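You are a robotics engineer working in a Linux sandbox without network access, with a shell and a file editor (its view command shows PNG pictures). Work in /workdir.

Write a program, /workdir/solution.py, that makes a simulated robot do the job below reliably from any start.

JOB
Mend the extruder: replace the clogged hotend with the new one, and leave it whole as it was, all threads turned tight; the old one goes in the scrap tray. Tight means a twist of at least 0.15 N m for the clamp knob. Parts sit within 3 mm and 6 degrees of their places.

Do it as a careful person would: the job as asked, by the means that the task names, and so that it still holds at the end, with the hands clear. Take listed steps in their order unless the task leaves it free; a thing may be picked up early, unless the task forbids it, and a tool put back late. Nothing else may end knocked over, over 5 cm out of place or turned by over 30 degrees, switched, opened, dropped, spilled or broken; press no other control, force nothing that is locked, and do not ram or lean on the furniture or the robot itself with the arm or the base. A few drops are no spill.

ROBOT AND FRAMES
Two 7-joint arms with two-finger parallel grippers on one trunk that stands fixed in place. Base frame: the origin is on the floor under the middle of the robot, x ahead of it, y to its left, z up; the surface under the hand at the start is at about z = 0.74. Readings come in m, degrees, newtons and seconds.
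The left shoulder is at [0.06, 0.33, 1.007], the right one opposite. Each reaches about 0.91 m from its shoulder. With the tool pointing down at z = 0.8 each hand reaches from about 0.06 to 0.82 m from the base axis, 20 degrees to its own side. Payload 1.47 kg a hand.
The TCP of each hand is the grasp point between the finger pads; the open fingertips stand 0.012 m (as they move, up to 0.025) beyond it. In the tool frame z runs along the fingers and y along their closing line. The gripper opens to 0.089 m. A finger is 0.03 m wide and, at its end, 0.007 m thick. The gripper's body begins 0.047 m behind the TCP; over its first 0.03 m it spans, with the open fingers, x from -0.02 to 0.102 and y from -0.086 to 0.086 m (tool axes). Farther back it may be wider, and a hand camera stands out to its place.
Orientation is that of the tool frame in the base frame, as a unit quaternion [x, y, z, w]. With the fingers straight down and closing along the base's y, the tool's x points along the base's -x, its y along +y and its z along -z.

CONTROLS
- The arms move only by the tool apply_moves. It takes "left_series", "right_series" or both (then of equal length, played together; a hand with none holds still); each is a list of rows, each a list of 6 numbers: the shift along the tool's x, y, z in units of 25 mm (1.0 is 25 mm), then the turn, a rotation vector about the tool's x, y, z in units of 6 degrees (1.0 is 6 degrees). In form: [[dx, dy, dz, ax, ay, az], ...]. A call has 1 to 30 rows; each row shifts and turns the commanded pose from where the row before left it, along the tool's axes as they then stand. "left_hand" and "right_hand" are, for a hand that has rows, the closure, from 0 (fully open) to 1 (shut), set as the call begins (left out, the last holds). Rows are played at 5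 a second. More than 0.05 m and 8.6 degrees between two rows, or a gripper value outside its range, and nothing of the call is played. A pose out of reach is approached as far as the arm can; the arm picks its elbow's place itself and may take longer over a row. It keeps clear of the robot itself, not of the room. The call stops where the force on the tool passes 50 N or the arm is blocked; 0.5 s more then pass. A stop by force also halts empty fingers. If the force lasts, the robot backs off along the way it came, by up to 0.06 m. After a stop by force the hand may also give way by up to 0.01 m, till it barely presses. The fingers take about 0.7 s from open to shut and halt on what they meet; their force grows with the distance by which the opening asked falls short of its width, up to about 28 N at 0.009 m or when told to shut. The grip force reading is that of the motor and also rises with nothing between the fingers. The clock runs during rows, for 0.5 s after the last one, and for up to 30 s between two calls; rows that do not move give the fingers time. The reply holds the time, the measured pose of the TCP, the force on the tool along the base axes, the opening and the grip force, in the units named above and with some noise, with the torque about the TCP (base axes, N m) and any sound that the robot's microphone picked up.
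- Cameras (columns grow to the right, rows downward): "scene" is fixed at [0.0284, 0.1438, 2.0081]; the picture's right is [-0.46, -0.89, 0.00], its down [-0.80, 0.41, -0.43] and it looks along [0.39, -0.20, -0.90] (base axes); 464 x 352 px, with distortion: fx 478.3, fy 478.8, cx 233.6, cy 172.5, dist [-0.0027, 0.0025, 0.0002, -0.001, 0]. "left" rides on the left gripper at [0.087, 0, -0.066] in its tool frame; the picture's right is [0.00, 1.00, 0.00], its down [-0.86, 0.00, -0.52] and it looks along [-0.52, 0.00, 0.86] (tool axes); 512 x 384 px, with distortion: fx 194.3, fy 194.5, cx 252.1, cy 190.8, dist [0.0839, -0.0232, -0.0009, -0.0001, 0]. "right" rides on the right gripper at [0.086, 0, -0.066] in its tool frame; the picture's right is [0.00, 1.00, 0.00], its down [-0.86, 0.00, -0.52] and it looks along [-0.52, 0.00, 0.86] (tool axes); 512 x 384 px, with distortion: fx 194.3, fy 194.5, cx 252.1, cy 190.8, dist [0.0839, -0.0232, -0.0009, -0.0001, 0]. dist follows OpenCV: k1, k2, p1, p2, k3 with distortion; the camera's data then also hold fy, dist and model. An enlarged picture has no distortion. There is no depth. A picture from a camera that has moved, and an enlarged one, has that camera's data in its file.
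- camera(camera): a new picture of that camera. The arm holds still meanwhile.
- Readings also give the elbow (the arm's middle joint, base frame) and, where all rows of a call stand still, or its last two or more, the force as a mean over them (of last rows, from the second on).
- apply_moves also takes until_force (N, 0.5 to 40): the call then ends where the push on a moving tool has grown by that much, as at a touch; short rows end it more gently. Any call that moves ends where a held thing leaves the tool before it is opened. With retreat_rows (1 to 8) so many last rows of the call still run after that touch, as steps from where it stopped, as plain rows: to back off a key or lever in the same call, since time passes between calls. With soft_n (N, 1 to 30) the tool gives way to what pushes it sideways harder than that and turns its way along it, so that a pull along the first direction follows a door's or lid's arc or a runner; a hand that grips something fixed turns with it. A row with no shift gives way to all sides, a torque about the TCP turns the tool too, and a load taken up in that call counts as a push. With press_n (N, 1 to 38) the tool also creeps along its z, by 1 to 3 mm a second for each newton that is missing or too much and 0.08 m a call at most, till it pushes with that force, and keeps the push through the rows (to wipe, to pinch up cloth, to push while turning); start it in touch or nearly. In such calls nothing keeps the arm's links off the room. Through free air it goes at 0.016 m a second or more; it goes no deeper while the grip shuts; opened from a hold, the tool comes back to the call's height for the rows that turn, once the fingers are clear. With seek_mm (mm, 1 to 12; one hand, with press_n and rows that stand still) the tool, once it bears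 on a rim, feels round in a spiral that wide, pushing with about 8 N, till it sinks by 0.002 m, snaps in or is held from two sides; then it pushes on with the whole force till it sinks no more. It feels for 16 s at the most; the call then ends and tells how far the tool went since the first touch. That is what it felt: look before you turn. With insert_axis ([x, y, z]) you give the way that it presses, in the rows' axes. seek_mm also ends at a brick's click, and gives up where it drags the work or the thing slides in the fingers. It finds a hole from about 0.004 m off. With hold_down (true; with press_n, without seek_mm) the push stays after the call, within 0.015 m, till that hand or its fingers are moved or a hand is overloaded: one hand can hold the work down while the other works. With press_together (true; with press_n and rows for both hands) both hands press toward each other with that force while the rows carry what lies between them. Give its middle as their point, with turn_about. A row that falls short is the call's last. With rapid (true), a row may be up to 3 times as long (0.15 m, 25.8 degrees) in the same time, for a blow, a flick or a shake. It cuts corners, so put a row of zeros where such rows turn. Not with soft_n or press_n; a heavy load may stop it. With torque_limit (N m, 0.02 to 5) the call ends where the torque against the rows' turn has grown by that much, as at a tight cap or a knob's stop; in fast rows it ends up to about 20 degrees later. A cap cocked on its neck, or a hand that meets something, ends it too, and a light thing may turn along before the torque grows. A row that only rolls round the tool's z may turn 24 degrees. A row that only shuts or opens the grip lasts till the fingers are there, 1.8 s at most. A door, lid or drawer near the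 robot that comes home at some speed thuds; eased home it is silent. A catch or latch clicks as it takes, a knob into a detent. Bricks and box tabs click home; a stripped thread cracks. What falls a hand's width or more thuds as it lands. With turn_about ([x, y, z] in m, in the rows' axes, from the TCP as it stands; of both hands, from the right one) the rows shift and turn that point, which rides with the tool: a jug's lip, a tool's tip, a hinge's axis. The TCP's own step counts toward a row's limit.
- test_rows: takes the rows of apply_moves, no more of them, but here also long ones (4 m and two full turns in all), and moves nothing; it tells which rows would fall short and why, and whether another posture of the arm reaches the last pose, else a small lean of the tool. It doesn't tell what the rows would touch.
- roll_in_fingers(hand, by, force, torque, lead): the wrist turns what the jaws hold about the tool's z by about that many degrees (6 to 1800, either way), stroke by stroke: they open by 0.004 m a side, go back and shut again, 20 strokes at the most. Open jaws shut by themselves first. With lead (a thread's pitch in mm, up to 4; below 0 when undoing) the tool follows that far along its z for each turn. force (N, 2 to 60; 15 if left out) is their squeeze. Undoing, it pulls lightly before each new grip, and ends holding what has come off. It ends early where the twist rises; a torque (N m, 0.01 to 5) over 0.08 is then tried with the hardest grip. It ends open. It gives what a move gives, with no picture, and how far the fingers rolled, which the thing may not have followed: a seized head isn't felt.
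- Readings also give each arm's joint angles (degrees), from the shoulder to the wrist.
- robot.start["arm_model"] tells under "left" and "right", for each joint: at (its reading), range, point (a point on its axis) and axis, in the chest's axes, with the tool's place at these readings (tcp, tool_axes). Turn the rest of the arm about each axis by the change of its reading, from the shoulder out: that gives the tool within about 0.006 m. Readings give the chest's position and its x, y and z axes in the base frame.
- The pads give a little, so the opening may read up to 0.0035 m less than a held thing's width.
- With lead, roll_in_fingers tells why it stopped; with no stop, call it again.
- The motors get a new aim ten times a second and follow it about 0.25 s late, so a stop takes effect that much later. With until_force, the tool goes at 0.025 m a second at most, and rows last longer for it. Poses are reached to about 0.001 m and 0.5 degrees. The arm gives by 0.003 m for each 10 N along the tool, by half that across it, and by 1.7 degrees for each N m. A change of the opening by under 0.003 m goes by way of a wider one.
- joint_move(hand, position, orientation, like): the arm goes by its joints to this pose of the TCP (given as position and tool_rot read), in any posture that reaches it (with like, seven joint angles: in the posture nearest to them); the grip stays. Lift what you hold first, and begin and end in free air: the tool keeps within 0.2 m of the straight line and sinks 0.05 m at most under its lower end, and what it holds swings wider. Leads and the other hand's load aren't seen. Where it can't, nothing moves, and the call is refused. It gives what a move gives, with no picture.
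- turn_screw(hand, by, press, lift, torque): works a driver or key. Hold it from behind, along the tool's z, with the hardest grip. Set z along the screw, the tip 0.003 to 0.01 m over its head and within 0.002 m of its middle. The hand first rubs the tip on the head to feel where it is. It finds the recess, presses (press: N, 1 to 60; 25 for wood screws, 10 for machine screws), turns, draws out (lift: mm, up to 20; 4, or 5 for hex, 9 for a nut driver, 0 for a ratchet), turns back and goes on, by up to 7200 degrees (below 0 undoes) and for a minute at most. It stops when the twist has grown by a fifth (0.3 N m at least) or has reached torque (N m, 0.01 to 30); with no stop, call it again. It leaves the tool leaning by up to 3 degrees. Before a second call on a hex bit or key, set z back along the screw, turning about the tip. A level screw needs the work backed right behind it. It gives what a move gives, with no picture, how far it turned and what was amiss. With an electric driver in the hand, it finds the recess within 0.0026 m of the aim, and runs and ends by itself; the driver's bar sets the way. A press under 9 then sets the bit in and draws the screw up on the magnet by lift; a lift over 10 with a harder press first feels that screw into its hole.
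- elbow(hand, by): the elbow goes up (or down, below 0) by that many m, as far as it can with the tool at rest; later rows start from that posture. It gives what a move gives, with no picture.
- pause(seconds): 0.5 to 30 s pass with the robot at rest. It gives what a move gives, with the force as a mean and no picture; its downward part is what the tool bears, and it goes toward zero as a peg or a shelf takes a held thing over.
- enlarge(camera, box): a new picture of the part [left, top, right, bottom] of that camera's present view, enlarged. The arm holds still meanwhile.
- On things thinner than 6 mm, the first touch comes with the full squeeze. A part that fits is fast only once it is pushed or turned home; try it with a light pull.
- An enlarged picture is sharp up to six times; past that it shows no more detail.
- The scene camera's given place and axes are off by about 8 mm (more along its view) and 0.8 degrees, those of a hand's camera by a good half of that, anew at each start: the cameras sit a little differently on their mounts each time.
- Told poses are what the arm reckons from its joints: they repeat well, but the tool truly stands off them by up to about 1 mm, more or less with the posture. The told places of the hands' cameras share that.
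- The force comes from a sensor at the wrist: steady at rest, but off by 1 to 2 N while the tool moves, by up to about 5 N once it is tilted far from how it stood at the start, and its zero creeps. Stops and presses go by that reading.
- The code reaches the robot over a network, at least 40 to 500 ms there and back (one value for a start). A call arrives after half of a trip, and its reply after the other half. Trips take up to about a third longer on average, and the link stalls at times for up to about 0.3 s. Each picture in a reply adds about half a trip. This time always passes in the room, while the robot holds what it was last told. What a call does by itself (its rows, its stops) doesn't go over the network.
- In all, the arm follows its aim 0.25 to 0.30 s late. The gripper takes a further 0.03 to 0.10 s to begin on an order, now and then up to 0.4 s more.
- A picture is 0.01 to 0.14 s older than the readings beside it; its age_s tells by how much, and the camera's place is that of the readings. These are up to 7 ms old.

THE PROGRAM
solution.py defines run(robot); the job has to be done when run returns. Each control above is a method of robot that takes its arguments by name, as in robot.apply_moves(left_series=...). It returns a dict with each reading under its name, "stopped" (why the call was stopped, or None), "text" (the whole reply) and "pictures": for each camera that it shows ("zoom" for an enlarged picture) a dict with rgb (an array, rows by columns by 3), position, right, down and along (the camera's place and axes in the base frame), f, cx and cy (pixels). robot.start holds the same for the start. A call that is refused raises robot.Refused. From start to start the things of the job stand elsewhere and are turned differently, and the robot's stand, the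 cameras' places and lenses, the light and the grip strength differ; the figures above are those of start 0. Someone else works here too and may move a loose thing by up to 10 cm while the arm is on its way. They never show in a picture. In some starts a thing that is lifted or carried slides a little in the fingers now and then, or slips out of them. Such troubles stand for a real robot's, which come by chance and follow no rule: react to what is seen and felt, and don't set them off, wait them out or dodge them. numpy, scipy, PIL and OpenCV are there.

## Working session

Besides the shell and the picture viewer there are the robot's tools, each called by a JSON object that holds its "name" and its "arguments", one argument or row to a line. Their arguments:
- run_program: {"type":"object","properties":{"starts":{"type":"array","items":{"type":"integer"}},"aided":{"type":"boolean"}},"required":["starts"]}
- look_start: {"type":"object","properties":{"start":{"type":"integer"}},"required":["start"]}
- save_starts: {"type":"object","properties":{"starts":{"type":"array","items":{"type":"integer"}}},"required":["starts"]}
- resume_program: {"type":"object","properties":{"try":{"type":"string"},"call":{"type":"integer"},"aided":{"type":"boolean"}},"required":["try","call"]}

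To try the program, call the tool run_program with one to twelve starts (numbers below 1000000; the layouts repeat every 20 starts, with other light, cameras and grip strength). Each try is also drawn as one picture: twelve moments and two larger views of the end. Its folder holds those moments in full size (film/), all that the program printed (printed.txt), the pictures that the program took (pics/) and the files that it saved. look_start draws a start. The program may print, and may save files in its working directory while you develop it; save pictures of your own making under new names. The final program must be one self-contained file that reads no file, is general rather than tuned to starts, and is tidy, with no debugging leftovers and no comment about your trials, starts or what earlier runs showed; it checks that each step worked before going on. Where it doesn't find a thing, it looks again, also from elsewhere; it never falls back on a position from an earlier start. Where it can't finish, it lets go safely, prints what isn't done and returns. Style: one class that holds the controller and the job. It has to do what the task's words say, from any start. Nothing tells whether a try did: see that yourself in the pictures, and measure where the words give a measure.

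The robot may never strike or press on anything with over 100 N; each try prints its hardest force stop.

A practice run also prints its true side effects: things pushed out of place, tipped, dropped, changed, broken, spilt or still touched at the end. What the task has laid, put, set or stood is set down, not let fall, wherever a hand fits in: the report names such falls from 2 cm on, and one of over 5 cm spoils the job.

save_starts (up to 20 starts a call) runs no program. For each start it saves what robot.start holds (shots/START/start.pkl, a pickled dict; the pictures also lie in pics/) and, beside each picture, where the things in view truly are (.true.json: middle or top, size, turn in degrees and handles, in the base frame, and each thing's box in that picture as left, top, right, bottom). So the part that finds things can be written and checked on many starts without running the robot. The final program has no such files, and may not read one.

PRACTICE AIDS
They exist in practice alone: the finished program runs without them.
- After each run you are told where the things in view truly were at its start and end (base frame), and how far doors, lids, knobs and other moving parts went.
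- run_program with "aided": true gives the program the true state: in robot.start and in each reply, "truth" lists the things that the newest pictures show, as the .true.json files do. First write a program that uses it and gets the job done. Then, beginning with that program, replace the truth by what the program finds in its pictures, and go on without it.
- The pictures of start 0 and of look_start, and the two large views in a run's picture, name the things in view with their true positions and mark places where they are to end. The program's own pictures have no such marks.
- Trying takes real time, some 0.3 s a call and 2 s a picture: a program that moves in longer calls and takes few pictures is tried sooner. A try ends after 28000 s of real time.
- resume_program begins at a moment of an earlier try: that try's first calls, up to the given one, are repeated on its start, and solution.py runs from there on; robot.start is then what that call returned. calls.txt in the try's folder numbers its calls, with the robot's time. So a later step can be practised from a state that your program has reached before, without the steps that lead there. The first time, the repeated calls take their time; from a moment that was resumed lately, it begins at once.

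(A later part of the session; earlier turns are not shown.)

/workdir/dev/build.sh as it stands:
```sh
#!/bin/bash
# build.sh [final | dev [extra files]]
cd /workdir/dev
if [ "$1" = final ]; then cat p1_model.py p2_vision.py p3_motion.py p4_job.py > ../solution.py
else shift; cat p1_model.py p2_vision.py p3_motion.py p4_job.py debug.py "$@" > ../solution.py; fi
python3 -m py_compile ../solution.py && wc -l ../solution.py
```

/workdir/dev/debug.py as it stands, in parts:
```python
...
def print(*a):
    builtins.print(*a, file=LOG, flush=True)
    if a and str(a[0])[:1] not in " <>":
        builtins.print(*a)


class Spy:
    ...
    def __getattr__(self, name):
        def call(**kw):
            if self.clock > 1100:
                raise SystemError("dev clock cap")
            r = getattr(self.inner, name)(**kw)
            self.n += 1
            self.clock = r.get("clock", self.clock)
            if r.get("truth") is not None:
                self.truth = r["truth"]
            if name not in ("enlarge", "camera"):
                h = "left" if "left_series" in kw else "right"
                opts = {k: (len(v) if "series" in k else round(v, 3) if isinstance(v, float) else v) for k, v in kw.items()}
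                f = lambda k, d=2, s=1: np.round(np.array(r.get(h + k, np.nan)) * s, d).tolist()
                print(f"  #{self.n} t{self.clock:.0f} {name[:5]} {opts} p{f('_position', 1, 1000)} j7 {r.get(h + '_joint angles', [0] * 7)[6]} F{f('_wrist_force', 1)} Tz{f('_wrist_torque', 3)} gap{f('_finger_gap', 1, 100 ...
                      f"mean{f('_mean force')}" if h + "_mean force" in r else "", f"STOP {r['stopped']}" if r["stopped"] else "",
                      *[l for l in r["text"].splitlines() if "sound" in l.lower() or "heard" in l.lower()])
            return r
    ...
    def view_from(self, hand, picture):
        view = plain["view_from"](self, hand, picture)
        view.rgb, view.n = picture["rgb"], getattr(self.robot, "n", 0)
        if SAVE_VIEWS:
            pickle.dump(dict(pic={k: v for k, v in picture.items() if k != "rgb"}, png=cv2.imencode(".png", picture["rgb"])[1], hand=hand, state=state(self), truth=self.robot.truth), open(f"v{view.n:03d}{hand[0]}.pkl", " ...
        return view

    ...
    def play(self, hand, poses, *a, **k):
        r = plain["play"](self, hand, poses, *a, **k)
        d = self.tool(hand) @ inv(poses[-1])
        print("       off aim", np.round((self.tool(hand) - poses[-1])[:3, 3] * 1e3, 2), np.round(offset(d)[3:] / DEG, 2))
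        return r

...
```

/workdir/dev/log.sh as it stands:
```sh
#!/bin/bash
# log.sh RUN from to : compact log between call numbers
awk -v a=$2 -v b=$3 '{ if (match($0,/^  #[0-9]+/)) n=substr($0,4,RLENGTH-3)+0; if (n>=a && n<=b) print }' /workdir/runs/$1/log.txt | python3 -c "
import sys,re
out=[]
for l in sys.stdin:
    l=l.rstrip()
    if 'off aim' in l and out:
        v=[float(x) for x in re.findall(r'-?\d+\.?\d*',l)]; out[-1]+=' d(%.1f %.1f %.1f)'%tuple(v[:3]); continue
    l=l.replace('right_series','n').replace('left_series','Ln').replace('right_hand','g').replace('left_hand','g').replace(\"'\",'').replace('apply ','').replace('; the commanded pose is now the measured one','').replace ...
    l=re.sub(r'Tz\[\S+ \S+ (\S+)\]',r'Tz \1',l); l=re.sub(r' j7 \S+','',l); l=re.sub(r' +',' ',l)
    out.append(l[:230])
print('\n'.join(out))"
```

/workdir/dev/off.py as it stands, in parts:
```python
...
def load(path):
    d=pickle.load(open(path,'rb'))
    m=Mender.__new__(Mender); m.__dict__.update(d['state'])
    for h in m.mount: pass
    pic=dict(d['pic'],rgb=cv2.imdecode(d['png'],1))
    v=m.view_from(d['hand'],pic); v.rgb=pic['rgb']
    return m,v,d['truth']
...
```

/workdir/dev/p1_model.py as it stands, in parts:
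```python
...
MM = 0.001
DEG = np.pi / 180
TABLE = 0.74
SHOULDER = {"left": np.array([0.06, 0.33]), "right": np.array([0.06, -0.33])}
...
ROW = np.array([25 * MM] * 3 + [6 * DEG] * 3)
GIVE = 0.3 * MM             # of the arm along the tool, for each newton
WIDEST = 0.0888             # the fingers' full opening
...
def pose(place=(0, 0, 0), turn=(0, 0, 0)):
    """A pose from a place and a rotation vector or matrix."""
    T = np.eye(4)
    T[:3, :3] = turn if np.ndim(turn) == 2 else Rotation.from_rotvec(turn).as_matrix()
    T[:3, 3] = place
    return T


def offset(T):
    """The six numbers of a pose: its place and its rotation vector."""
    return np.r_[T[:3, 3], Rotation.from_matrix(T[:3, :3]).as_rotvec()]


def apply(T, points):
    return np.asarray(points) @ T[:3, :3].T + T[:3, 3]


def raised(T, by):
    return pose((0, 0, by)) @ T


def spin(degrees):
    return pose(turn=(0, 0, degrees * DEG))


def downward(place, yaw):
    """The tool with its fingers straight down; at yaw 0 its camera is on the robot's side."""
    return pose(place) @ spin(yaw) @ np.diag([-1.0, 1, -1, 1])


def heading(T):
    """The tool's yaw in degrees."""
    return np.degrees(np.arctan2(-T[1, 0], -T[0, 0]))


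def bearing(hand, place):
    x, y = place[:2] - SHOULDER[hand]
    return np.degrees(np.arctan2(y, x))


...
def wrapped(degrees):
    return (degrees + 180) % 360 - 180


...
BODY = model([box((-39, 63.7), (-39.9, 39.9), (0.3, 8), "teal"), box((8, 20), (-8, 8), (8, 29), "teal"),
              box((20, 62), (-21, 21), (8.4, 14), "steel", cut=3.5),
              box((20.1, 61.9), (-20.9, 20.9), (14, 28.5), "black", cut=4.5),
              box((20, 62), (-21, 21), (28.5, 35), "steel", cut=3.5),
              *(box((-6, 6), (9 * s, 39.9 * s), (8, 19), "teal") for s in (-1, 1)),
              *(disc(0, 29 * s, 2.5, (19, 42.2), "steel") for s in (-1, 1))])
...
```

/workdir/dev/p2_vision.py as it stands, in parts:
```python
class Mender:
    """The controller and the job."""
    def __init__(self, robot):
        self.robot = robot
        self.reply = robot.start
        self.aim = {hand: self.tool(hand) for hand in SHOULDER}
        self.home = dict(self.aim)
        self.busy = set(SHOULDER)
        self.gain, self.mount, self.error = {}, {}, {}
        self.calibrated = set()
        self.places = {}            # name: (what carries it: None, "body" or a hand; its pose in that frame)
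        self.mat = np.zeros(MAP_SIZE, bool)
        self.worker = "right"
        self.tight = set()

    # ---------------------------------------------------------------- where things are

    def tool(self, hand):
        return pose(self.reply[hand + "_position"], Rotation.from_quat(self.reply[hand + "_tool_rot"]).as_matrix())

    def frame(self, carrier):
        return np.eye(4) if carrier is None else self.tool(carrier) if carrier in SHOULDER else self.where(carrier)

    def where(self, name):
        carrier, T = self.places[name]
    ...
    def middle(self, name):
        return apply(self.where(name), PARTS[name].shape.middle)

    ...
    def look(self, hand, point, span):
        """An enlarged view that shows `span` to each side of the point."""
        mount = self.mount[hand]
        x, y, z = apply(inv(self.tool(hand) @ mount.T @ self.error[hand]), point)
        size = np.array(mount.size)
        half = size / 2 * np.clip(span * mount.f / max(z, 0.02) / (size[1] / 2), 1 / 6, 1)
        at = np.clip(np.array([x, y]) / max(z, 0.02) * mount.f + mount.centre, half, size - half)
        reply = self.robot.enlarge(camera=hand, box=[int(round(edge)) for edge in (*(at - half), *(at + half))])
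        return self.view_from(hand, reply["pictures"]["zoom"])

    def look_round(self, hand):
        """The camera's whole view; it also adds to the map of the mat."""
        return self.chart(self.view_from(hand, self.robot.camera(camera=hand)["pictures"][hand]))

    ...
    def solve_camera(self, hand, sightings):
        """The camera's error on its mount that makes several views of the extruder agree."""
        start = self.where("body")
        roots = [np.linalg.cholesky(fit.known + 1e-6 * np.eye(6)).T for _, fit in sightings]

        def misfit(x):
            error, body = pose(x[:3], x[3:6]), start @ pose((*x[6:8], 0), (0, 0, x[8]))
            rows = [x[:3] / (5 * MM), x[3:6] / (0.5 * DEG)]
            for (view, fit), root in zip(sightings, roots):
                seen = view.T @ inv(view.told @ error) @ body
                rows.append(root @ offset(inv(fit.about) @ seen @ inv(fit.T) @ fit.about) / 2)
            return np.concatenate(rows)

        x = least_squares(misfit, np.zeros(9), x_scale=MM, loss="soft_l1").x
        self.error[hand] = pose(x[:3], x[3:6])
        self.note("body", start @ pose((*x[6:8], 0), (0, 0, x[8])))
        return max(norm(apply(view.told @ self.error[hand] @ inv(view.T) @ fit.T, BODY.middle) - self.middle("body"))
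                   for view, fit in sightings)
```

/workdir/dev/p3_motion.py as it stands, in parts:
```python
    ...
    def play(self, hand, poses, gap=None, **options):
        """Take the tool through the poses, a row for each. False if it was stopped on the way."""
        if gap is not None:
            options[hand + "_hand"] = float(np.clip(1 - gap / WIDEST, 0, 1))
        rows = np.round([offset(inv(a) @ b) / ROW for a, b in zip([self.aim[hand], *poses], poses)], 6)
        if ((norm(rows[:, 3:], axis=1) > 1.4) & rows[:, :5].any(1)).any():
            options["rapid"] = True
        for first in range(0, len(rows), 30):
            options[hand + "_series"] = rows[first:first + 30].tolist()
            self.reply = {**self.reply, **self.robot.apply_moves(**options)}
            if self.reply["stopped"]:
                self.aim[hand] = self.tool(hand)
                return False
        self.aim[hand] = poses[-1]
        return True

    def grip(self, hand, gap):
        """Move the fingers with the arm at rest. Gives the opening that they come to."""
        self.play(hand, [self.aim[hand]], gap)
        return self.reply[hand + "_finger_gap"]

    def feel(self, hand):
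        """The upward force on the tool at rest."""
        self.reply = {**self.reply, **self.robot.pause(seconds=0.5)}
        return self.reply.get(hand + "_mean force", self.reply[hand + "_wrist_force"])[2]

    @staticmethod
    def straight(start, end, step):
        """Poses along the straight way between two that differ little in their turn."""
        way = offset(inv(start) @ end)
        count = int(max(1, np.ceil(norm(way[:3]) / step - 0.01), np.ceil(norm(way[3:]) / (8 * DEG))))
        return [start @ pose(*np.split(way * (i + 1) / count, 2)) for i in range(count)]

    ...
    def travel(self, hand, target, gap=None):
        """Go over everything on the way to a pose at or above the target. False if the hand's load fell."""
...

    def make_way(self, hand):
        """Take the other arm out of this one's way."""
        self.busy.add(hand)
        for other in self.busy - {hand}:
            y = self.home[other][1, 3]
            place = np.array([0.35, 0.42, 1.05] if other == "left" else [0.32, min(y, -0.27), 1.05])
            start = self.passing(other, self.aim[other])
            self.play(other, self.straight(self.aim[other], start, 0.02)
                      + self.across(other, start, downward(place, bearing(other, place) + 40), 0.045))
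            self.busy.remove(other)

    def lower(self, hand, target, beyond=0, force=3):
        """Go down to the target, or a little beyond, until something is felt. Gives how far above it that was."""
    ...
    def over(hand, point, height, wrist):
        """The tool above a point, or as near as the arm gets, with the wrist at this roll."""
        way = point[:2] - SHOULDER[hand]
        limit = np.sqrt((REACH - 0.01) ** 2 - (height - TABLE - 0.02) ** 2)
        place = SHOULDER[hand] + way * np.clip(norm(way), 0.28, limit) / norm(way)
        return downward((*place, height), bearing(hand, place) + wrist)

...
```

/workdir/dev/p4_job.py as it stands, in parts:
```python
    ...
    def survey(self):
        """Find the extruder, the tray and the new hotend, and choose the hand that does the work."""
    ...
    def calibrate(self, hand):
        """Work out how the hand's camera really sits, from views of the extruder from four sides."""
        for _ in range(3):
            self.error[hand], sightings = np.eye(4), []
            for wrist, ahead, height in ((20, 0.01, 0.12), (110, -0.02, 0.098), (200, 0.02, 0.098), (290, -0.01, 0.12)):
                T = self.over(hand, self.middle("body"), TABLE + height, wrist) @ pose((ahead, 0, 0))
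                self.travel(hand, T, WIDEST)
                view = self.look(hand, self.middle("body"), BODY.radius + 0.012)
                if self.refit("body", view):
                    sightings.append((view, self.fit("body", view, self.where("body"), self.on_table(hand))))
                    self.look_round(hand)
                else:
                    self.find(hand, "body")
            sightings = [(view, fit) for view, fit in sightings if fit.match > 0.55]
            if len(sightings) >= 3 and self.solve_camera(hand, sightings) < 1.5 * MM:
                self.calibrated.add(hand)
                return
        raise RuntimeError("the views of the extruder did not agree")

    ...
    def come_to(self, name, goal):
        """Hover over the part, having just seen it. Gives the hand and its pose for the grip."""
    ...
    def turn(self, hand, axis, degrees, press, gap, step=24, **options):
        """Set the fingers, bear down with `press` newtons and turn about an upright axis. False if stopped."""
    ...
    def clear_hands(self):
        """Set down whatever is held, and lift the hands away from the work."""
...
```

```bash
cd /workdir/dev; cat > t6.py <<'EOF'
from off import *
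for run in sys.argv[1:]:
  for p in sorted(glob.glob(f'/workdir/runs/{run}/v*r.pkl')):
    d=pickle.load(open(p,'rb')); r=d['state']['reply']
    print(run,p[-9:-4],r['right_position'],r['right_elbow'],r['right_joint angles'])
EOF
python3 t6.py 007_start7; python3 t6.py 008_start1 | sed -n '1p;5,10p'; ./log.sh 007_start7 72 90; grep -B1 -A3 -i "forearm" ../runs/007_start7/calls.txt | cut -c1-400 | head
```

```text
007_start7 v000r [0.4116, -0.212, 1.0333] [0.0121, -0.363, 1.2991] [27.4, -21.2, -7.5, 126.9, -2.8, 74.2, -158.8]
007_start7 v001r [0.4116, -0.212, 1.0333] [0.0121, -0.363, 1.2991] [27.4, -21.2, -7.5, 126.9, -2.8, 74.2, -158.8]
007_start7 v002r [0.4116, -0.212, 1.0333] [0.0121, -0.363, 1.2991] [27.4, -21.2, -7.5, 126.9, -2.8, 74.2, -158.8]
007_start7 v009r [0.6163, -0.1558, 0.8599] [0.23, -0.2609, 1.241] [24.6, 28.1, -8.5, 97.4, 4.8, 55.1, 156.4]
007_start7 v010r [0.6163, -0.1558, 0.8599] [0.23, -0.2609, 1.241] [24.6, 28.1, -8.5, 97.4, 4.8, 55.1, 156.4]
007_start7 v012r [0.6099, -0.1359, 0.8379] [0.243, -0.2791, 1.236] [13.9, 29.6, 6.5, 99.0, -3.9, 51.4, 74.2]
007_start7 v013r [0.6099, -0.1359, 0.8379] [0.243, -0.2791, 1.236] [13.9, 29.6, 6.5, 99.0, -3.9, 51.4, 74.2]
007_start7 v015r [0.6368, -0.1431, 0.8377] [0.2711, -0.307, 1.2159] [1.1, 35.7, 21.1, 91.4, -14.7, 55.6, -10.3]
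007_start7 v016r [0.6368, -0.1431, 0.8377] [0.2711, -0.307, 1.2159] [1.1, 35.7, 21.1, 91.4, -14.7, 55.6, -10.3]
007_start7 v018r [0.6304, -0.1649, 0.8602] [0.2669, -0.352, 1.22] [-15.1, 36.0, 39.2, 93.8, -25.5, 59.3, -95.1]
007_start7 v019r [0.6304, -0.1649, 0.8602] [0.2669, -0.352, 1.22] [-15.1, 36.0, 39.2, 93.8, -25.5, 59.3, -95.1]
007_start7 v021r [0.5912, -0.1519, 0.8375] [0.223, -0.2671, 1.2479] [22.4, 25.8, -4.4, 104.9, 2.9, 49.6, 148.4]
007_start7 v045r [0.5107, -0.1246, 0.8065] [0.23, -0.3608, 1.2491] [-24.1, 28.3, 50.8, 120.9, -31.5, 44.7, -94.8]
007_start7 v049r [0.51, -0.1244, 0.8375] [0.2122, -0.3589, 1.2608] [-26.8, 24.3, 54.2, 120.4, -26.8, 48.0, -97.9]
007_start7 v051r [0.6426, -0.1788, 0.8378] [0.2551, -0.275, 1.225] [16.4, 32.9, -2.3, 93.4, 1.7, 53.5, 160.1]
008_start1 v000r [0.449, -0.4305, 1.0284] [0.0652, -0.2441, 1.292] [-67.5, -22.3, 45.3, 121.7, 16.2, 75.0, 151.2]
008_start1 v010r [0.6253, -0.2827, 0.8593] [0.2389, -0.3931, 1.2358] [-29.9, 31.5, 40.9, 101.1, -24.1, 56.7, 175.5]
008_start1 v012r [0.6238, -0.2631, 0.837] [0.256, -0.4299, 1.208] [-38.2, 41.2, 55.0, 100.8, -39.0, 59.3, 96.4]
008_start1 v013r [0.6238, -0.2631, 0.837] [0.256, -0.4299, 1.208] [-38.2, 41.2, 55.0, 100.8, -39.0, 59.3, 96.4]
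008_start1 v015r [0.6476, -0.2775, 0.8376] [0.274, -0.464, 1.1641] [-43.0, 53.4, 65.9, 93.5, -51.9, 68.5, 10.6]
008_start1 v016r [0.6476, -0.2775, 0.8376] [0.274, -0.464, 1.1641] [-43.0, 53.4, 65.9, 93.5, -51.9, 68.5, 10.6]
008_start1 v018r [0.6382, -0.2974, 0.8594] [0.2649, -0.5001, 1.1411] [-50.8, 60.8, 78.7, 94.5, -61.0, 77.9, -76.5]
 #72 t195 {n: 1} p[643.5 -177.0 813.3] F[-0.6 -0.6 0.7] Tz 0.01 gap22.4/28.0 d(-0.7 -0.2 0.6)
< unscrew True
 #73 t197 {uf: 12 n: 6} p[643.8 -177.3 839.9] F[-0.6 -0.1 -0.3] Tz 0.0 gap22.4/27.0 d(-0.4 -0.5 0.2)
> put right right knob aside (after call 73)
> set_aside right right knob right (after call 73)
 #74 t200 {n: 10} p[639.3 -175.1 828.5] F[-0.7 0.0 0.1] Tz 0.01 gap22.4/27.0 STOP row 4 : the arm was blocked (forearm on something outside) d(24.4 110.0 22.1)
Stopped: the right arm did not get where it had to go (row 4 : the arm was blocked (forearm on something outside)).
Not done: the right knob has not been taken off.
Not done: the shroud has not been taken off.
Not done: the clamp has not been taken off.
Not done: the old hotend has not been put in the scrap tray.
Not done: the new hotend has not been fitted.
Not done: the clamp has not been fitted.
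Not done: the shroud has not been fitted.
Not done: the left knob has not been fitted.
Not done: the right knob has not been fitted.
> set_aside right right knob right (after call 74)
 #75 t202 {n: 10} p[634.6 -194.0 824.4] F[-0.2 0.0 0.4] Tz 0.01 gap22.4/27.0 STOP row 4 : the arm was blocked (forearm on something outside) d(19.7 91.0 18.0)
The right knob could not be set aside: the right arm did not get where it had to go (row 4 : the arm was blocked (forearm on something outside)).
> lower right (after call 75)
 #76 t204 {uf: 3 n: 11} p[634.7 -193.0 809.3] F[-1.1 -0.1 1.6] Tz 0.01 gap22.4/27.0 STOP row 6 : the force on the tool changed by as much as was asked; the commanded pose now lies on the rows line as far along as the tool got d(0.1 1.0 36.9)
 #77 t205 {uf: 3 n: 8} p[634.5 -193.1 809.3] F[0.3 0.1 1.3] Tz 0.0 gap22.4/27.0 STOP row 2 : the force on the tool changed by as much as was asked; the commanded pose now lies on the rows line as far along as the tool got d(-0.1 0.9 36.9)
< lower 0.0368783205978549
 #78 t206 {g: 0.606 n: 1} p[634.1 -193.0 808.6] F[-0.2 -0.2 1.0] Tz 0.01 gap35.4/0.0 mean[0.01 0.21 1.0] d(-0.4 0.1 -0.7)
 #79 t208 {n: 5} p[634.4 -194.5 900.0] F[-0.3 0.1 -0.2] Tz 0.01 gap35.4/0.0 d(-0.1 -1.4 -0.0)
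```

View /workdir/runs/007_start7/film.png

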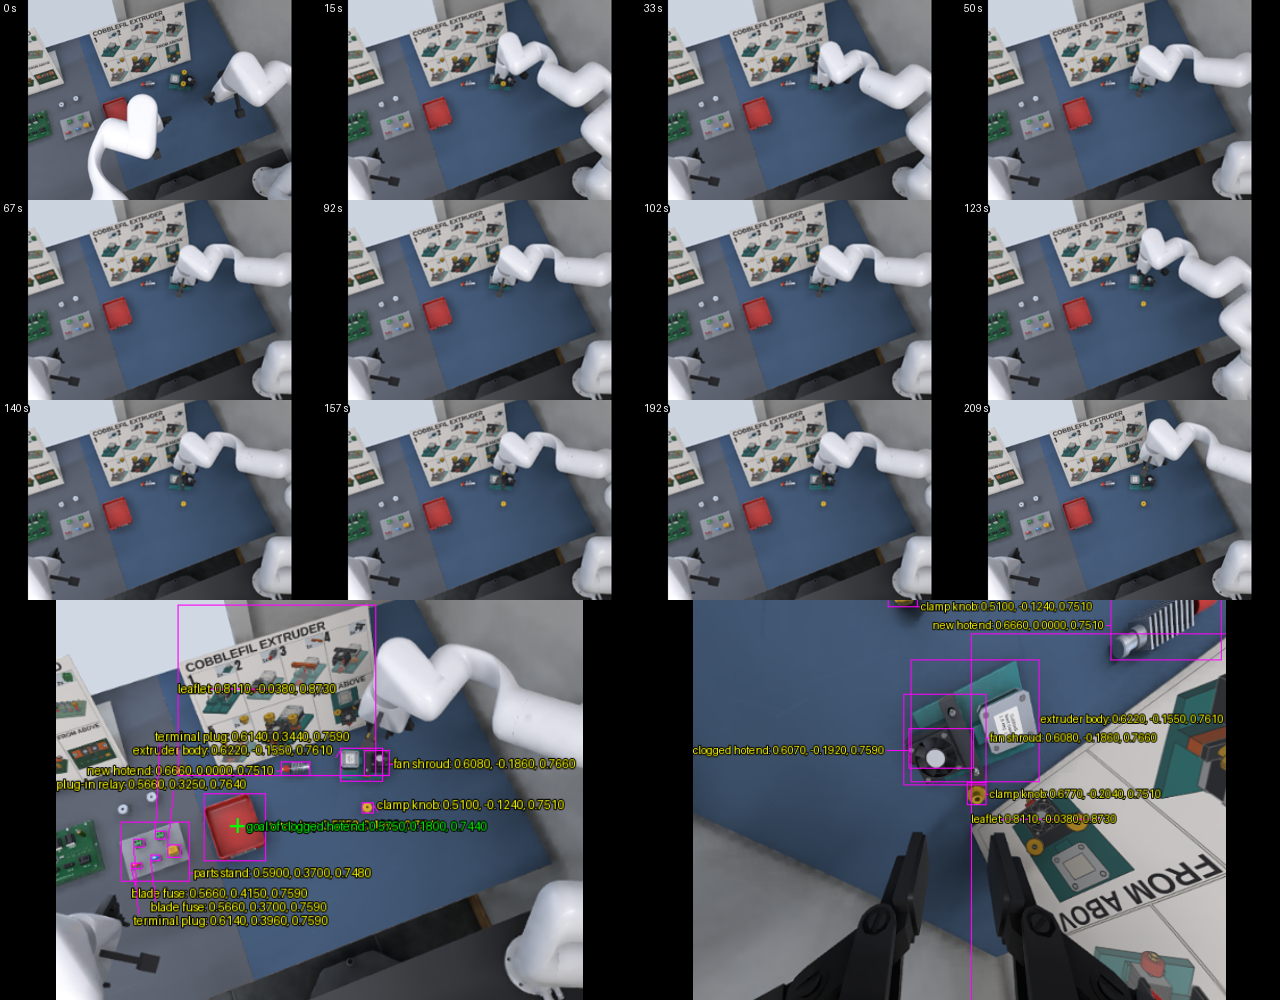

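```bash
cd /workdir/dev; python3 t6.py 007_start3 | awk 'NR%3==1' | cut -c12-; python3 t6.py 007_start9 | awk 'NR%4==1' | cut -c12-; python3 - <<'EOF'
import pickle
for s in range(20):
    d=pickle.load(open(f'/workdir/shots/{s}/start.pkl','rb'))
    print(s,d['right_position'],d['right_elbow'],d['right_joint angles'],d['left_joint angles'])
m=d['arm_model']['right']
print(m)
EOF
```

```text
v000r [0.3938, -0.3606, 1.0648] [0.017, -0.171, 1.255] [-62.8, -40.8, 40.3, 125.8, 25.0, 87.8, 148.8]
v009r [0.5548, -0.1999, 0.8599] [0.1599, -0.1911, 1.25] [-109.9, -29.2, 118.8, 114.6, 31.6, 54.9, 137.6]
v013r [0.5507, -0.1758, 0.8379] [0.173, -0.2199, 1.2591] [-122.7, -23.9, 137.3, 115.9, 21.5, 48.2, 57.0]
v018r [0.5621, -0.2006, 0.8604] [0.1781, -0.254, 1.2701] [-135.4, -19.0, 147.7, 114.6, 13.4, 49.7, -120.3]
v045r [0.606, -0.0858, 0.8067] [0.2272, -0.1861, 1.207] [-132.8, -38.6, 151.9, 94.9, 21.7, 51.9, -129.5]
v075r [0.4492, -0.2206, 0.8064] [0.1242, -0.288, 1.2951] [-116.4, -6.1, 132.7, 142.3, 8.1, 33.5, -128.5]
v086r [0.3992, -0.1304, 0.8114] [0.0633, -0.212, 1.2801] [-65.2, -20.0, 97.3, 142.2, 31.7, 40.1, 45.5]
v097r [0.4895, -0.3165, 0.7909] [0.1589, -0.1892, 1.249] [-108.7, -30.7, 111.0, 133.9, 43.7, 43.5, 38.9]
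v108r [0.4388, 0.0782, 0.8101] [0.0991, -0.1129, 1.2069] [-89.6, -40.9, 128.8, 103.8, 38.5, 55.5, 47.1]
v115r [0.4673, -0.041, 0.8379] [0.107, -0.171, 1.254] [-90.9, -27.4, 122.4, 118.8, 30.7, 49.9, 20.3]
v126r [0.5407, -0.164, 0.8377] [0.148, -0.1579, 1.233] [-102.7, -35.2, 115.3, 115.7, 39.9, 54.9, 45.1]
v137r [0.5551, -0.1853, 0.8384] [0.1621, -0.163, 1.232] [-107.6, -35.5, 117.0, 113.9, 39.2, 55.4, 42.5]
v146r [0.5382, -0.1626, 0.8144] [0.155, -0.159, 1.2309] [-105.6, -35.2, 120.2, 117.2, 40.2, 50.6, 45.5]
v157r [0.5789, -0.1671, 0.8286] [0.1999, -0.2259, 1.2481] [-134.5, -26.9, 149.2, 109.7, 17.8, 47.8, -134.7]
v186r [0.5239, -0.1605, 0.8407] [0.1537, -0.229, 1.271] [-117.5, -19.5, 135.7, 121.0, 18.7, 46.1, -136.4]
v194r [0.5206, -0.1599, 0.824] [0.1471, -0.2208, 1.2701] [-112.8, -19.8, 134.3, 126.1, 13.1, 37.1, -129.0]
v000r [0.4422, -0.2992, 1.018] [0.034, -0.1739, 1.259] [-64.9, -37.0, 54.7, 125.2, 29.9, 79.8, 157.9]
v010r [0.7058, -0.1409, 0.8592] [0.282, -0.177, 1.1321] [-136.7, -58.5, 128.8, 62.9, 43.0, 76.4, 141.2]
v016r [0.7311, -0.1189, 0.8382] [0.314, -0.2071, 1.102] [-148.2, -62.9, 146.0, 47.5, 30.6, 76.3, -30.1]
v022r [0.7054, -0.1398, 0.8604] [0.2789, -0.1518, 1.1021] [-130.9, -67.7, 109.6, 61.7, 61.0, 84.6, 136.0]
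v028r [0.7311, -0.118, 0.838] [0.312, -0.194, 1.09] [-143.9, -66.8, 132.4, 46.4, 43.4, 79.8, -33.7]
v057r [0.619, -0.0596, 0.8061] [0.2269, -0.1529, 1.1781] [-125.7, -46.6, 141.7, 86.6, 31.9, 58.2, -134.6]
v091r [0.6802, -0.2391, 0.8381] [0.2671, -0.188, 1.167] [-136.1, -50.7, 128.4, 82.8, 41.1, 66.6, -136.3]
v104r [0.7052, -0.1325, 0.8376] [0.2798, -0.155, 1.1041] [-131.9, -66.1, 116.9, 62.8, 56.0, 79.5, -12.5]
v120r [0.5382, -0.0509, 0.8074] [0.1308, -0.0859, 1.162] [-95.3, -54.3, 111.5, 103.6, 56.9, 65.0, -26.7]
v149r [0.6778, -0.1337, 0.8252] [0.2541, -0.111, 1.064] [-121.2, -77.7, 95.6, 73.0, 76.9, 88.6, -21.0]
v161r [0.6795, -0.1359, 0.8383] [0.254, -0.114, 1.0719] [-121.6, -76.1, 95.9, 72.2, 74.7, 88.7, -19.9]
v174r [0.5635, -0.162, 0.838] [0.149, -0.0611, 1.099] [-97.7, -71.5, 91.1, 107.1, 72.6, 83.5, -31.0]
v187r [0.6757, -0.1366, 0.8381] [0.252, -0.1139, 1.08] [-121.2, -74.1, 98.3, 73.3, 72.1, 87.1, -20.2]
v240r [0.7022, -0.104, 0.8225] [0.2791, -0.1419, 1.0801] [-129.5, -72.2, 110.0, 59.7, 64.4, 82.9, -146.8]
v338r [0.7026, -0.1042, 0.8223] [0.2789, -0.1421, 1.08] [-129.7, -72.1, 110.2, 59.6, 64.3, 82.9, -147.0]
v436r [0.7041, -0.1054, 0.8231] [0.28, -0.1431, 1.079] [-129.9, -72.2, 110.1, 59.2, 64.2, 82.9, -146.5]
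v464r [0.7018, -0.1204, 0.8993] [0.281, -0.1482, 1.089] [-130.0, -73.0, 94.4, 56.2, 73.4, 95.6, 115.7]
v498r [0.704, -0.1031, 0.8239] [0.28, -0.141, 1.0729] [-129.3, -74.0, 106.7, 58.7, 67.7, 84.7, -146.8]
v504r [0.6393, -0.0471, 0.8058] [0.1962, -0.07, 1.0588] [-107.4, -78.7, 96.0, 84.6, 85.8, 82.4, 107.3]
0 [0.4405, -0.3027, 1.0239] [0.0331, -0.174, 1.2589] [-64.7, -37.2, 53.7, 124.8, 29.5, 80.6, 157.4] [42.8, -16.4, -5.8, 113.4, -1.5, 82.8, -142.5]
1 [0.449, -0.4305, 1.0284] [0.0652, -0.2441, 1.292] [-67.5, -22.3, 45.3, 121.7, 16.2, 75.0, 151.2] [25.6, 10.3, 16.5, 87.5, -2.9, 82.7, -137.7]
2 [0.4364, -0.3082, 1.0019] [0.0339, -0.166, 1.2539] [-65.9, -38.9, 55.1, 128.6, 31.7, 78.1, 154.9] [45.8, -9.0, -17.3, 118.4, -2.9, 70.4, -150.2]
3 [0.3938, -0.3606, 1.0648] [0.017, -0.171, 1.255] [-62.8, -40.8, 40.3, 125.8, 25.0, 87.8, 148.8] [32.9, -10.6, 6.1, 112.2, 1.1, 78.3, -141.3]
4 [0.3942, -0.2429, 1.0436] [-0.0161, -0.3609, 1.293] [19.5, -26.2, -3.9, 129.3, -1.8, 76.8, -163.6] [106.2, -29.7, -76.8, 115.6, -30.0, 74.0, -139.7]
5 [0.4101, -0.2148, 1.026] [0.01, -0.3641, 1.2993] [27.3, -21.6, -7.8, 128.4, -3.0, 73.0, -159.1] [27.4, -1.5, 4.8, 112.9, 0.2, 68.6, -147.9]
6 [0.3619, -0.2884, 1.0815] [-0.0272, -0.152, 1.229] [-54.4, -49.4, 38.2, 126.6, 28.2, 95.2, 155.5] [32.7, -8.9, 7.4, 112.3, 1.2, 76.6, -140.2]
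7 [0.4116, -0.212, 1.0333] [0.0121, -0.363, 1.2991] [27.4, -21.2, -7.5, 126.9, -2.8, 74.2, -158.8] [38.1, -15.2, -1.2, 117.2, -0.3, 78.0, -143.0]
8 [0.4526, -0.2835, 1.0112] [0.042, -0.3949, 1.2971] [47.4, -19.9, -35.7, 125.7, -12.1, 71.1, -162.8] [95.0, -25.3, -69.8, 117.2, -24.8, 73.6, -145.3]
9 [0.4422, -0.2992, 1.018] [0.034, -0.1739, 1.259] [-64.9, -37.0, 54.7, 125.2, 29.9, 79.8, 157.9] [39.8, -13.9, -13.9, 119.2, -3.4, 74.3, -152.7]
10 [0.4113, -0.4817, 1.0932] [0.0739, -0.2262, 1.286] [-78.0, -27.1, 42.0, 114.2, 17.7, 86.7, 139.6] [40.7, 2.0, 6.7, 93.9, -0.2, 84.0, -132.5]
11 [0.4498, -0.4563, 1.0025] [0.0791, -0.2499, 1.2932] [-74.5, -20.8, 49.9, 123.9, 16.7, 70.6, 147.8] [32.7, -7.2, 8.6, 110.9, 1.1, 76.2, -139.0]
12 [0.3666, -0.2826, 1.0768] [-0.0128, -0.466, 1.2612] [52.2, -39.8, -29.7, 127.8, -18.5, 88.1, -150.8] [27.3, -4.4, 3.1, 113.7, 0.2, 70.7, -149.7]
13 [0.4283, -0.1767, 1.0218] [0.049, -0.369, 1.3019] [46.2, -16.5, -20.9, 123.7, -6.2, 71.8, -151.9] [58.7, -18.2, -31.2, 121.4, -9.6, 74.5, -148.5]
14 [0.4362, -0.1547, 1.05] [0.0649, -0.3652, 1.303] [55.7, -14.2, -27.2, 116.3, -6.6, 76.5, -149.2] [72.5, -17.2, -43.3, 124.4, -12.5, 68.7, -144.9]
15 [0.431, -0.3151, 1.0547] [0.03, -0.177, 1.2611] [-64.0, -37.4, 49.1, 121.8, 27.4, 85.4, 156.2] [31.7, -6.3, -2.6, 117.4, -0.3, 68.8, -150.8]
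16 [0.4092, -0.2162, 1.0694] [0.01, -0.366, 1.2981] [28.7, -22.0, -8.6, 121.5, -3.3, 80.2, -158.8] [57.3, -23.2, -19.5, 118.2, -7.6, 83.9, -139.9]
17 [0.3847, -0.383, 1.0787] [0.0171, -0.1791, 1.26] [-62.7, -39.6, 36.8, 124.5, 22.4, 89.1, 146.9] [35.9, -7.8, 4.8, 104.8, 0.7, 83.0, -139.3]
18 [0.4836, -0.3801, 1.0341] [0.071, -0.2718, 1.2989] [-59.9, -15.6, 47.4, 116.4, 11.9, 74.7, 163.2] [39.9, -12.7, -1.4, 112.5, -0.4, 80.4, -141.7]
19 [0.421, -0.4819, 1.0692] [0.0599, -0.256, 1.2951] [-65.6, -21.5, 35.2, 117.1, 12.5, 81.0, 145.7] [29.2, 2.5, 5.8, 109.3, -0.3, 68.2, -144.9]
{'at': [-65.6, -21.51, 35.22, 117.15, 12.45, 80.97, 145.74], 'range': [[-175.0, 175.0], [-116.0, 118.0], [-175.0, 175.0], [-3.0, 181.0], [-175.0, 175.0], [-95.0, 178.0], [-175.0, 175.0]], 'point': [[0.06, -0.33, 0.0], [0.06, -0.33, 0.0], [0.0156, -0.2322, 0.2726], [0.0597, -0.256, 0.2883], [0.3583, -0.4395, 0.3089], [0.3583, -0.4395, 0.3089], [0.4211, -0.4822, 0.2119]], 'axis': [[0.0, 0.0, 1.0], [0.9107, 0.413, 0.0], [-0.1514, 0.3339, 0.9304], [0.5223, 0.8261, -0.2115], [0.8158, -0.5563, -0.158], [0.5635, 0.8261, 0.0015], [-0.0001, 0.0019, -1.0]], 'slides': [False, False, False, False, False, False, False], 'tcp': [0.4211, -0.4819, 0.0621], 'tool_axes': [[-1.0, 0.0007, 0.0001], [0.0007, 1.0, 0.0019], [-0.0001, 0.0019, -1.0]]}
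```

```bash
cd /workdir/dev; python3 - <<'EOF'
import re
def sub(path, old, new):
    s=open(path).read()
    assert s.count(old)==1, (path, old[:60], s.count(old))
    open(path,'w').write(s.replace(old,new))

sub('p1_model.py','GIVE = 0.3 * MM             # of the arm along the tool, for each newton',
    'GIVE = 0.55 * MM            # of the arm and the pads along the tool, for each newton')
sub('p2_vision.py','''        self.home = dict(self.aim)
''','''        self.checks = dict.fromkeys(SHOULDER, 3)    # of the aim against the readings, since the last stop
        self.home = dict(self.aim)
''')
sub('p2_vision.py','''    # ---------------------------------------------------------------- where things are
''','''    def call(self, control, **arguments):
        """Use one of the robot's controls, and keep the newest readings."""
        self.reply = {**self.reply, **getattr(self.robot, control)(**arguments)}
        return self.reply

    # ---------------------------------------------------------------- where things are
''')
sub('p2_vision.py','''        reply = self.robot.enlarge(camera=hand, box=[int(round(edge)) for edge in (*(at - half), *(at + half))])
        return self.view_from(hand, reply["pictures"]["zoom"])
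''','''        self.call("enlarge", camera=hand, box=[int(round(edge)) for edge in (*(at - half), *(at + half))])
        self.check_aim(hand)
        return self.view_from(hand, self.reply["pictures"]["zoom"])
''')
sub('p2_vision.py','''self.robot.camera(camera=hand)["pictures"][hand]''','''self.call("camera", camera=hand)["pictures"][hand]''')
sub('p2_vision.py','''        return max(norm(apply(view.told @ self.error[hand] @ inv(view.T) @ fit.T, BODY.middle) - self.middle("body"))
                   for view, fit in sightings)
''','''        pairs = [(apply(inv(view.T) @ fit.T, BODY.middle), apply(inv(view.told @ self.error[hand]), self.middle("body")))
                 for view, fit in sightings]
        return max(norm(np.cross(seen / norm(seen), solved)) for seen, solved in pairs)
''')
sub('p3_motion.py','''        rows = np.round([offset(inv(a) @ b) / ROW for a, b in zip([self.aim[hand], *poses], poses)], 6)
''','''        poses = [T for a, b in zip([self.aim[hand], *poses], poses) for T in self.straight(a, b, 0.048, 24)]
        rows = np.round([offset(inv(a) @ b) / ROW for a, b in zip([self.aim[hand], *poses], poses)], 6)
''')
sub('p3_motion.py','''            self.reply = {**self.reply, **self.robot.apply_moves(**options)}
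            if self.reply["stopped"]:
                self.aim[hand] = self.tool(hand)
                return False
        self.aim[hand] = poses[-1]
        return True
''','''            if self.call("apply_moves", **options)["stopped"]:
                push = np.clip(self.reply[hand + "_wrist_force"][2], -5, 5)
                self.aim[hand], self.checks[hand] = raised(self.tool(hand), -push * GIVE), 0
                return False
        self.aim[hand] = poses[-1]
        return True

    def check_aim(self, hand):
        """A stop leaves the commanded pose unsure; in free air the readings tell it again."""
        self.checks[hand] += 1
        way = offset(inv(self.aim[hand]) @ self.tool(hand))
        share = 1 if norm(way[:3]) > 2 * MM else 1 / min(self.checks[hand], 4)
        self.aim[hand] = self.aim[hand] @ pose(way[:3] * share, way[3:] * share)
''')
sub('p3_motion.py','''        self.reply = {**self.reply, **self.robot.pause(seconds=0.5)}
        return self.reply.get(hand + "_mean force", self.reply[hand + "_wrist_force"])[2]
''','''        return self.call("pause", seconds=0.5)[hand + "_mean force"][2]
''')
sub('p3_motion.py','''    def straight(start, end, step):
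        """Poses along the straight way between two that differ little in their turn."""
        way = offset(inv(start) @ end)
        count = int(max(1, np.ceil(norm(way[:3]) / step - 0.01), np.ceil(norm(way[3:]) / (8 * DEG))))
''','''    def straight(start, end, step, turn=8):
        """Poses along the straight way between two that differ little in their turn."""
        way = offset(inv(start) @ end)
        count = int(np.ceil(max(1, norm(way[:3]) / step, norm(way[3:]) / (turn * DEG)) - 1e-4))
''')
sub('p3_motion.py','''    def make_way(self, hand):
''','''    def tuck_elbow(self, hand):
        """Swing the elbow in from the side, where it could meet the wall. The hand must be well up."""
        T, side, angles = self.aim[hand], 1 if hand == "right" else -1, self.reply[hand + "_joint angles"]
        like = np.array([bearing(hand, T[:3, 3]) + 60 * side, 30, -60 * side, angles[3], 30 * side, *angles[5:]])
        like[6] -= 20 * side
        if angles[1] < 0:
            like[:3] = wrapped(like[0] + 180), -like[1], wrapped(like[2] + 180)
        self.call("joint_move", hand=hand, position=T[:3, 3].tolist(), like=like.tolist(),
                  orientation=Rotation.from_matrix(T[:3, :3]).as_quat().tolist())
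        self.aim[hand], self.checks[hand] = self.tool(hand), 0

    def make_way(self, hand):
''')
sub('p4_job.py','''        for _ in range(3):
            self.error[hand], sightings = np.eye(4), []
''','''        self.travel(hand, self.over(hand, self.middle("body"), TABLE + 0.2, 40))
        self.tuck_elbow(hand)
        for _ in range(3):
            self.error[hand], sightings = np.eye(4), []
''')
sub('debug.py','''            if name not in ("enlarge", "camera"):
''','''            if name in ("enlarge", "camera"):
                h = kw["camera"]
                if h + "_position" in r:
                    print(f"  #{self.n} look p{np.round(np.array(r[h + '_position']) * 1e3, 1).tolist()} el{r[h + '_elbow']}")
            else:
''')
sub('debug.py','''                h = "left" if "left_series" in kw else "right"
''','''                h = "left" if "left_series" in kw or kw.get("hand") == "left" else "right"
''')
sub('debug.py','''j7 {r.get(h + '_joint angles', [0] * 7)[6]} F''','''j7 {r.get(h + '_joint angles', [0] * 7)[6]} ely {r.get(h + '_elbow', [0] * 3)[1]:.2f} F''')
sub('debug.py','''round(v, 3) if isinstance(v, float) else v)''','''np.round(v, 3).tolist() if isinstance(v, (float, list)) else v)''')
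EOF
cat > x4.py <<'EOF'

def experiment(robot):
    m = Mender(robot)
    m.survey()
    h = "right"
    def truth(tag):
        m.call("camera", camera="right")
        t = robot.truth
        t = t if isinstance(t, list) else t.get("things", t)
        print(f" T {tag}", [(x["name"][:1], x.get("yaw"), x.get("centre")[:2]) for x in t if x["name"] in ("clamp knob", "extruder body")])
    def row():
        r = m.reply
        return f"{r['right_wrist_force'][2]:.0f}/{r['right_wrist_torque'][2]*100:.0f}"
    def go(name):
        hand, T = m.come_to(name, "seat")
        T = downward(T[:3, 3] + (0, 0, 0.0025), bearing(h, T[:3, 3]) + 160)
        m.travel(h, T, 0.035)
        m.lower(h, T, force=4)
        m.grip(h, 0.011)
        return T
    def press(n):
        for i in range(4):
            f = m.feel(h)
            if abs(f - n) < 1.0: break
            m.play(h, [raised(m.aim[h], -float(np.clip((n - f) * 0.55 * MM, -8 * MM, 8 * MM)))])
        print(f" E press {f} z {m.tool(h)[2,3]*1e3:.1f} gap {m.reply['right_finger_gap']}")
    def steps(deg, count):
        out = []
        for i in range(count):
            m.play(h, [m.aim[h] @ spin(-deg)])
            out.append(row())
        print(" E", " ".join(out), f"z {m.tool(h)[2,3]*1e3:.1f}")
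    def letgo(T):
        m.play(h, [downward(T[:3, 3], heading(m.aim[h]))])
        m.grip(h, 0.035)
    truth("start")
    for P in (12, 15, 18):
        T = go("left knob"); press(P); steps(-2, 22); truth(f"P{P}"); letgo(T)
        T = go("left knob"); press(14); steps(2, 16); truth("undone"); letgo(T)
    for P in (13, 16):
        T = go("right knob"); press(P)
        ok = m.play(h, [m.aim[h] @ spin(1.5 * i) for i in range(1, 31)], torque_limit=0.2)
        print(" E limit", m.reply["stopped"], row(), heading(m.tool(h)) - heading(T)); truth(f"cont P{P}"); letgo(T)
        T = go("right knob"); press(14); steps(2, 16); truth("undone"); letgo(T)
    m.clear_hands()
EOF
./build.sh dev x4.py
```

```text
1305 ../solution.py
```

{"name": "run_program", "arguments": {
  "starts": [0,1,7,9],
  "aided": true
}}

```text
start 0: the program ran to its end; ended at 361 s after 316 calls; force stops 0; side effects: none; picture: runs/009_start0/film.png
truly, at the start (base frame, m): extruder body middle [0.459, -0.135, 0.761], turned -122.0 degrees; new hotend middle [0.489, -0.011, 0.751], turned 155.0 degrees; hotend clamp middle [0.448, -0.129, 0.765], turned -122.0 degrees; fan shroud middle [0.43, -0.117, 0.766], turned -122.0 degrees; clamp knob middle [0.463, -0.104, 0.787], turned -122.0 degrees; clamp knob middle [0.433, -0.153, 0.787], turned -122.0 degrees; clogged hotend middle [0.425, -0.114, 0.759], turned -122.0 degrees; scrap top [0.525, 0.13, 0.744], turned -90.0 degrees; scrap tray middle [0.525, 0.13, 0.754], turned -90.0 degrees; plug-in relay middle [0.516, 0.275, 0.764], turned -90.0 degrees; leaflet middle [0.78, -0.218, 0.873], turned -87.0 degrees; blade fuse middle [0.516, 0.32, 0.759], turned -90.0 degrees; terminal plug middle [0.564,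 0.294, 0.759], turned -90.0 degrees; parts stand middle [0.54, 0.32, 0.748], turned -90.0 degrees; blade fuse middle [0.516, 0.365, 0.759], turned -90.0 degrees
truly, at the end (base frame, m): extruder body middle [0.451, -0.128, 0.761], turned -143.0 degrees; new hotend middle [0.489, -0.011, 0.751], turned 155.0 degrees; hotend clamp middle [0.443, -0.118, 0.765], turned -143.0 degrees; fan shroud middle [0.43, -0.101, 0.766], turned -143.0 degrees; clamp knob middle [0.467, -0.101, 0.787], turned -151.0 degrees; clamp knob middle [0.42, -0.136, 0.787], turned -127.0 degrees; clogged hotend middle [0.427, -0.096, 0.759], turned -143.0 degrees; scrap top [0.525, 0.13, 0.744], turned -90.0 degrees; scrap tray middle [0.525, 0.13, 0.754], turned -90.0 degrees; blade fuse middle [0.516, 0.365, 0.759], turned -90.0 degrees; blade fuse middle [0.516, 0.32, 0.759], turned -90.0 degrees; plug-in relay middle [0.516, 0.275, 0.764], turned -90.0 degrees; terminal plug middle [0.564, 0.346, 0.759], turned -90.0 degrees; leaflet middle [0.78, -0.218, 0.873], turned -87.0 degrees; parts stand middle [0.54, 0.32, 0.748], turned -90.0 degrees; terminal plug middle [0.564, 0.294, 0.759], turned -90.0 degrees

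start 1: the program ran to its end; ended at 311 s after 305 calls; force stops 0; side effects: none; picture: runs/009_start1/film.png
truly, at the start (base frame, m): extruder body middle [0.633, -0.284, 0.761], turned -160.0 degrees; new hotend middle [0.562, -0.152, 0.751], turned -151.0 degrees; hotend clamp middle [0.629, -0.272, 0.765], turned -160.0 degrees; fan shroud middle [0.622, -0.252, 0.766], turned -160.0 degrees; clamp knob middle [0.656, -0.262, 0.787], turned -160.0 degrees; clamp knob middle [0.602, -0.282, 0.787], turned -160.0 degrees; clogged hotend middle [0.62, -0.246, 0.759], turned -160.0 degrees; scrap top [0.575, 0.03, 0.744], turned -90.0 degrees; scrap tray middle [0.575, 0.03, 0.754], turned -90.0 degrees; plug-in relay middle [0.566, 0.175, 0.764], turned -90.0 degrees; blade fuse middle [0.566, 0.22, 0.759], turned -90.0 degrees; terminal plug middle [0.614, 0.194, 0.759], turned -90.0 degrees; parts stand middle [0.59, 0.22, 0.748], turned -90.0 degrees; blade fuse middle [0.566, 0.265, 0.759], turned -90.0 degrees; terminal plug middle [0.614, 0.246, 0.759], turned -90.0 degrees
truly, at the end (base frame, m): extruder body middle [0.637, -0.279, 0.761], turned -166.0 degrees; new hotend middle [0.562, -0.152, 0.751], turned -151.0 degrees; hotend clamp middle [0.634, -0.267, 0.765], turned -166.0 degrees; fan shroud middle [0.629, -0.247, 0.766], turned -166.0 degrees; clamp knob middle [0.662, -0.26, 0.787], turned -160.0 degrees; clamp knob middle [0.606, -0.275, 0.787], turned -150.0 degrees; clogged hotend middle [0.628, -0.241, 0.759], turned -166.0 degrees; scrap top [0.575, 0.03, 0.744], turned -90.0 degrees; leaflet middle [0.887, -0.151, 0.873], turned -84.0 degrees; scrap tray middle [0.575, 0.03, 0.754], turned -90.0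 degrees; blade fuse middle [0.566, 0.265, 0.759], turned -90.0 degrees; blade fuse middle [0.566, 0.22, 0.759], turned -90.0 degrees; terminal plug middle [0.614, 0.246, 0.759], turned -90.0 degrees; plug-in relay middle [0.566, 0.175, 0.764], turned -90.0 degrees; parts stand middle [0.59, 0.22, 0.748], turned -90.0 degrees

start 7: the program ran to its end; ended at 434 s after 313 calls; force stops 0; side effects: none; picture: runs/009_start7/film.png
truly, at the start (base frame, m): extruder body middle [0.623, -0.154, 0.761], turned -27.0 degrees; new hotend middle [0.666, 0.0, 0.751], turned 166.0 degrees; hotend clamp middle [0.618, -0.166, 0.765], turned -27.0 degrees; fan shroud middle [0.608, -0.185, 0.766], turned -27.0 degrees; clamp knob middle [0.592, -0.153, 0.787], turned -27.0 degrees; clamp knob middle [0.644, -0.179, 0.787], turned -27.0 degrees; clogged hotend middle [0.605, -0.19, 0.759], turned -27.0 degrees; scrap top [0.575, 0.18, 0.744], turned -90.0 degrees; scrap tray middle [0.575, 0.18, 0.754], turned -90.0 degrees; plug-in relay middle [0.566, 0.325, 0.764], turned -90.0 degrees; blade fuse middle [0.566, 0.37, 0.759], turned -90.0 degrees
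truly, at the end (base frame, m): extruder body middle [0.623, -0.161, 0.761], turned -37.0 degrees; new hotend middle [0.666, 0.0, 0.751], turned 166.0 degrees; hotend clamp middle [0.615, -0.171, 0.765], turned -37.0 degrees; fan shroud middle [0.602, -0.189, 0.766], turned -37.0 degrees; clamp knob middle [0.592, -0.154, 0.787], turned -31.0 degrees; clamp knob middle [0.638, -0.189, 0.787], turned -21.0 degrees; clogged hotend middle [0.599, -0.193, 0.759], turned -37.0 degrees; scrap top [0.575, 0.18, 0.744], turned -90.0 degrees; leaflet middle [0.811, -0.038, 0.873], turned -90.0 degrees; blade fuse middle [0.566, 0.415, 0.759], turned -90.0 degrees; blade fuse middle [0.566, 0.37, 0.759], turned -90.0 degrees; plug-in relay middle [0.566, 0.325, 0.764], turned -90.0 degrees; terminal plug middle [0.614, 0.396, 0.759], turned -90.0 degrees; parts stand middle [0.59, 0.37, 0.748], turned -90.0 degrees; terminal plug middle [0.614, 0.344, 0.759], turned -90.0 degrees; scrap tray middle [0.575, 0.18, 0.754], turned -90.0 degrees

start 9: the program ran to its end; ended at 309 s after 319 calls; force stops 0; side effects: none; picture: runs/009_start9/film.png
truly, at the start (base frame, m): extruder body middle [0.719, -0.132, 0.761], turned -89.0 degrees; new hotend middle [0.661, 0.019, 0.751], turned 148.0 degrees; hotend clamp middle [0.707, -0.133, 0.765], turned -89.0 degrees; fan shroud middle [0.685, -0.133, 0.766], turned -89.0 degrees; clamp knob middle [0.706, -0.104, 0.787], turned -89.0 degrees; clamp knob middle [0.707, -0.162, 0.787], turned -89.0 degrees; clogged hotend middle [0.679, -0.133, 0.759], turned -89.0 degrees; scrap top [0.675, 0.18, 0.744], turned -90.0 degrees; scrap tray middle [0.675, 0.18, 0.754], turned -90.0 degrees; plug-in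 relay middle [0.666, 0.325, 0.764], turned -90.0 degrees; blade fuse middle [0.666, 0.37, 0.759], turned -90.0 degrees; terminal plug middle [0.714, 0.344, 0.759], turned -90.0 degrees; blade fuse middle [0.666, 0.415, 0.759], turned -90.0 degrees; parts stand middle [0.69, 0.37, 0.748], turned -90.0 degrees
truly, at the end (base frame, m): extruder body middle [0.707, -0.131, 0.761], turned -110.0 degrees; new hotend middle [0.661, 0.019, 0.751], turned 148.0 degrees; hotend clamp middle [0.695, -0.126, 0.765], turned -110.0 degrees; fan shroud middle [0.675, -0.119, 0.766], turned -110.0 degrees; clamp knob middle [0.705, -0.099, 0.787], turned -132.0 degrees; clamp knob middle [0.685, -0.154, 0.787], turned -107.0 degrees; clogged hotend middle [0.67, -0.118, 0.759], turned -110.0 degrees; scrap top [0.675, 0.18, 0.744], turned -90.0 degrees; leaflet middle [0.958, 0.035, 0.873], turned -73.0 degrees; scrap tray middle [0.675, 0.18, 0.754], turned -90.0 degrees; blade fuse middle [0.666, 0.415, 0.759], turned -90.0 degrees; blade fuse middle [0.666, 0.37, 0.759], turned -90.0 degrees; plug-in relay middle [0.666, 0.325, 0.764], turned -90.0 degrees
```

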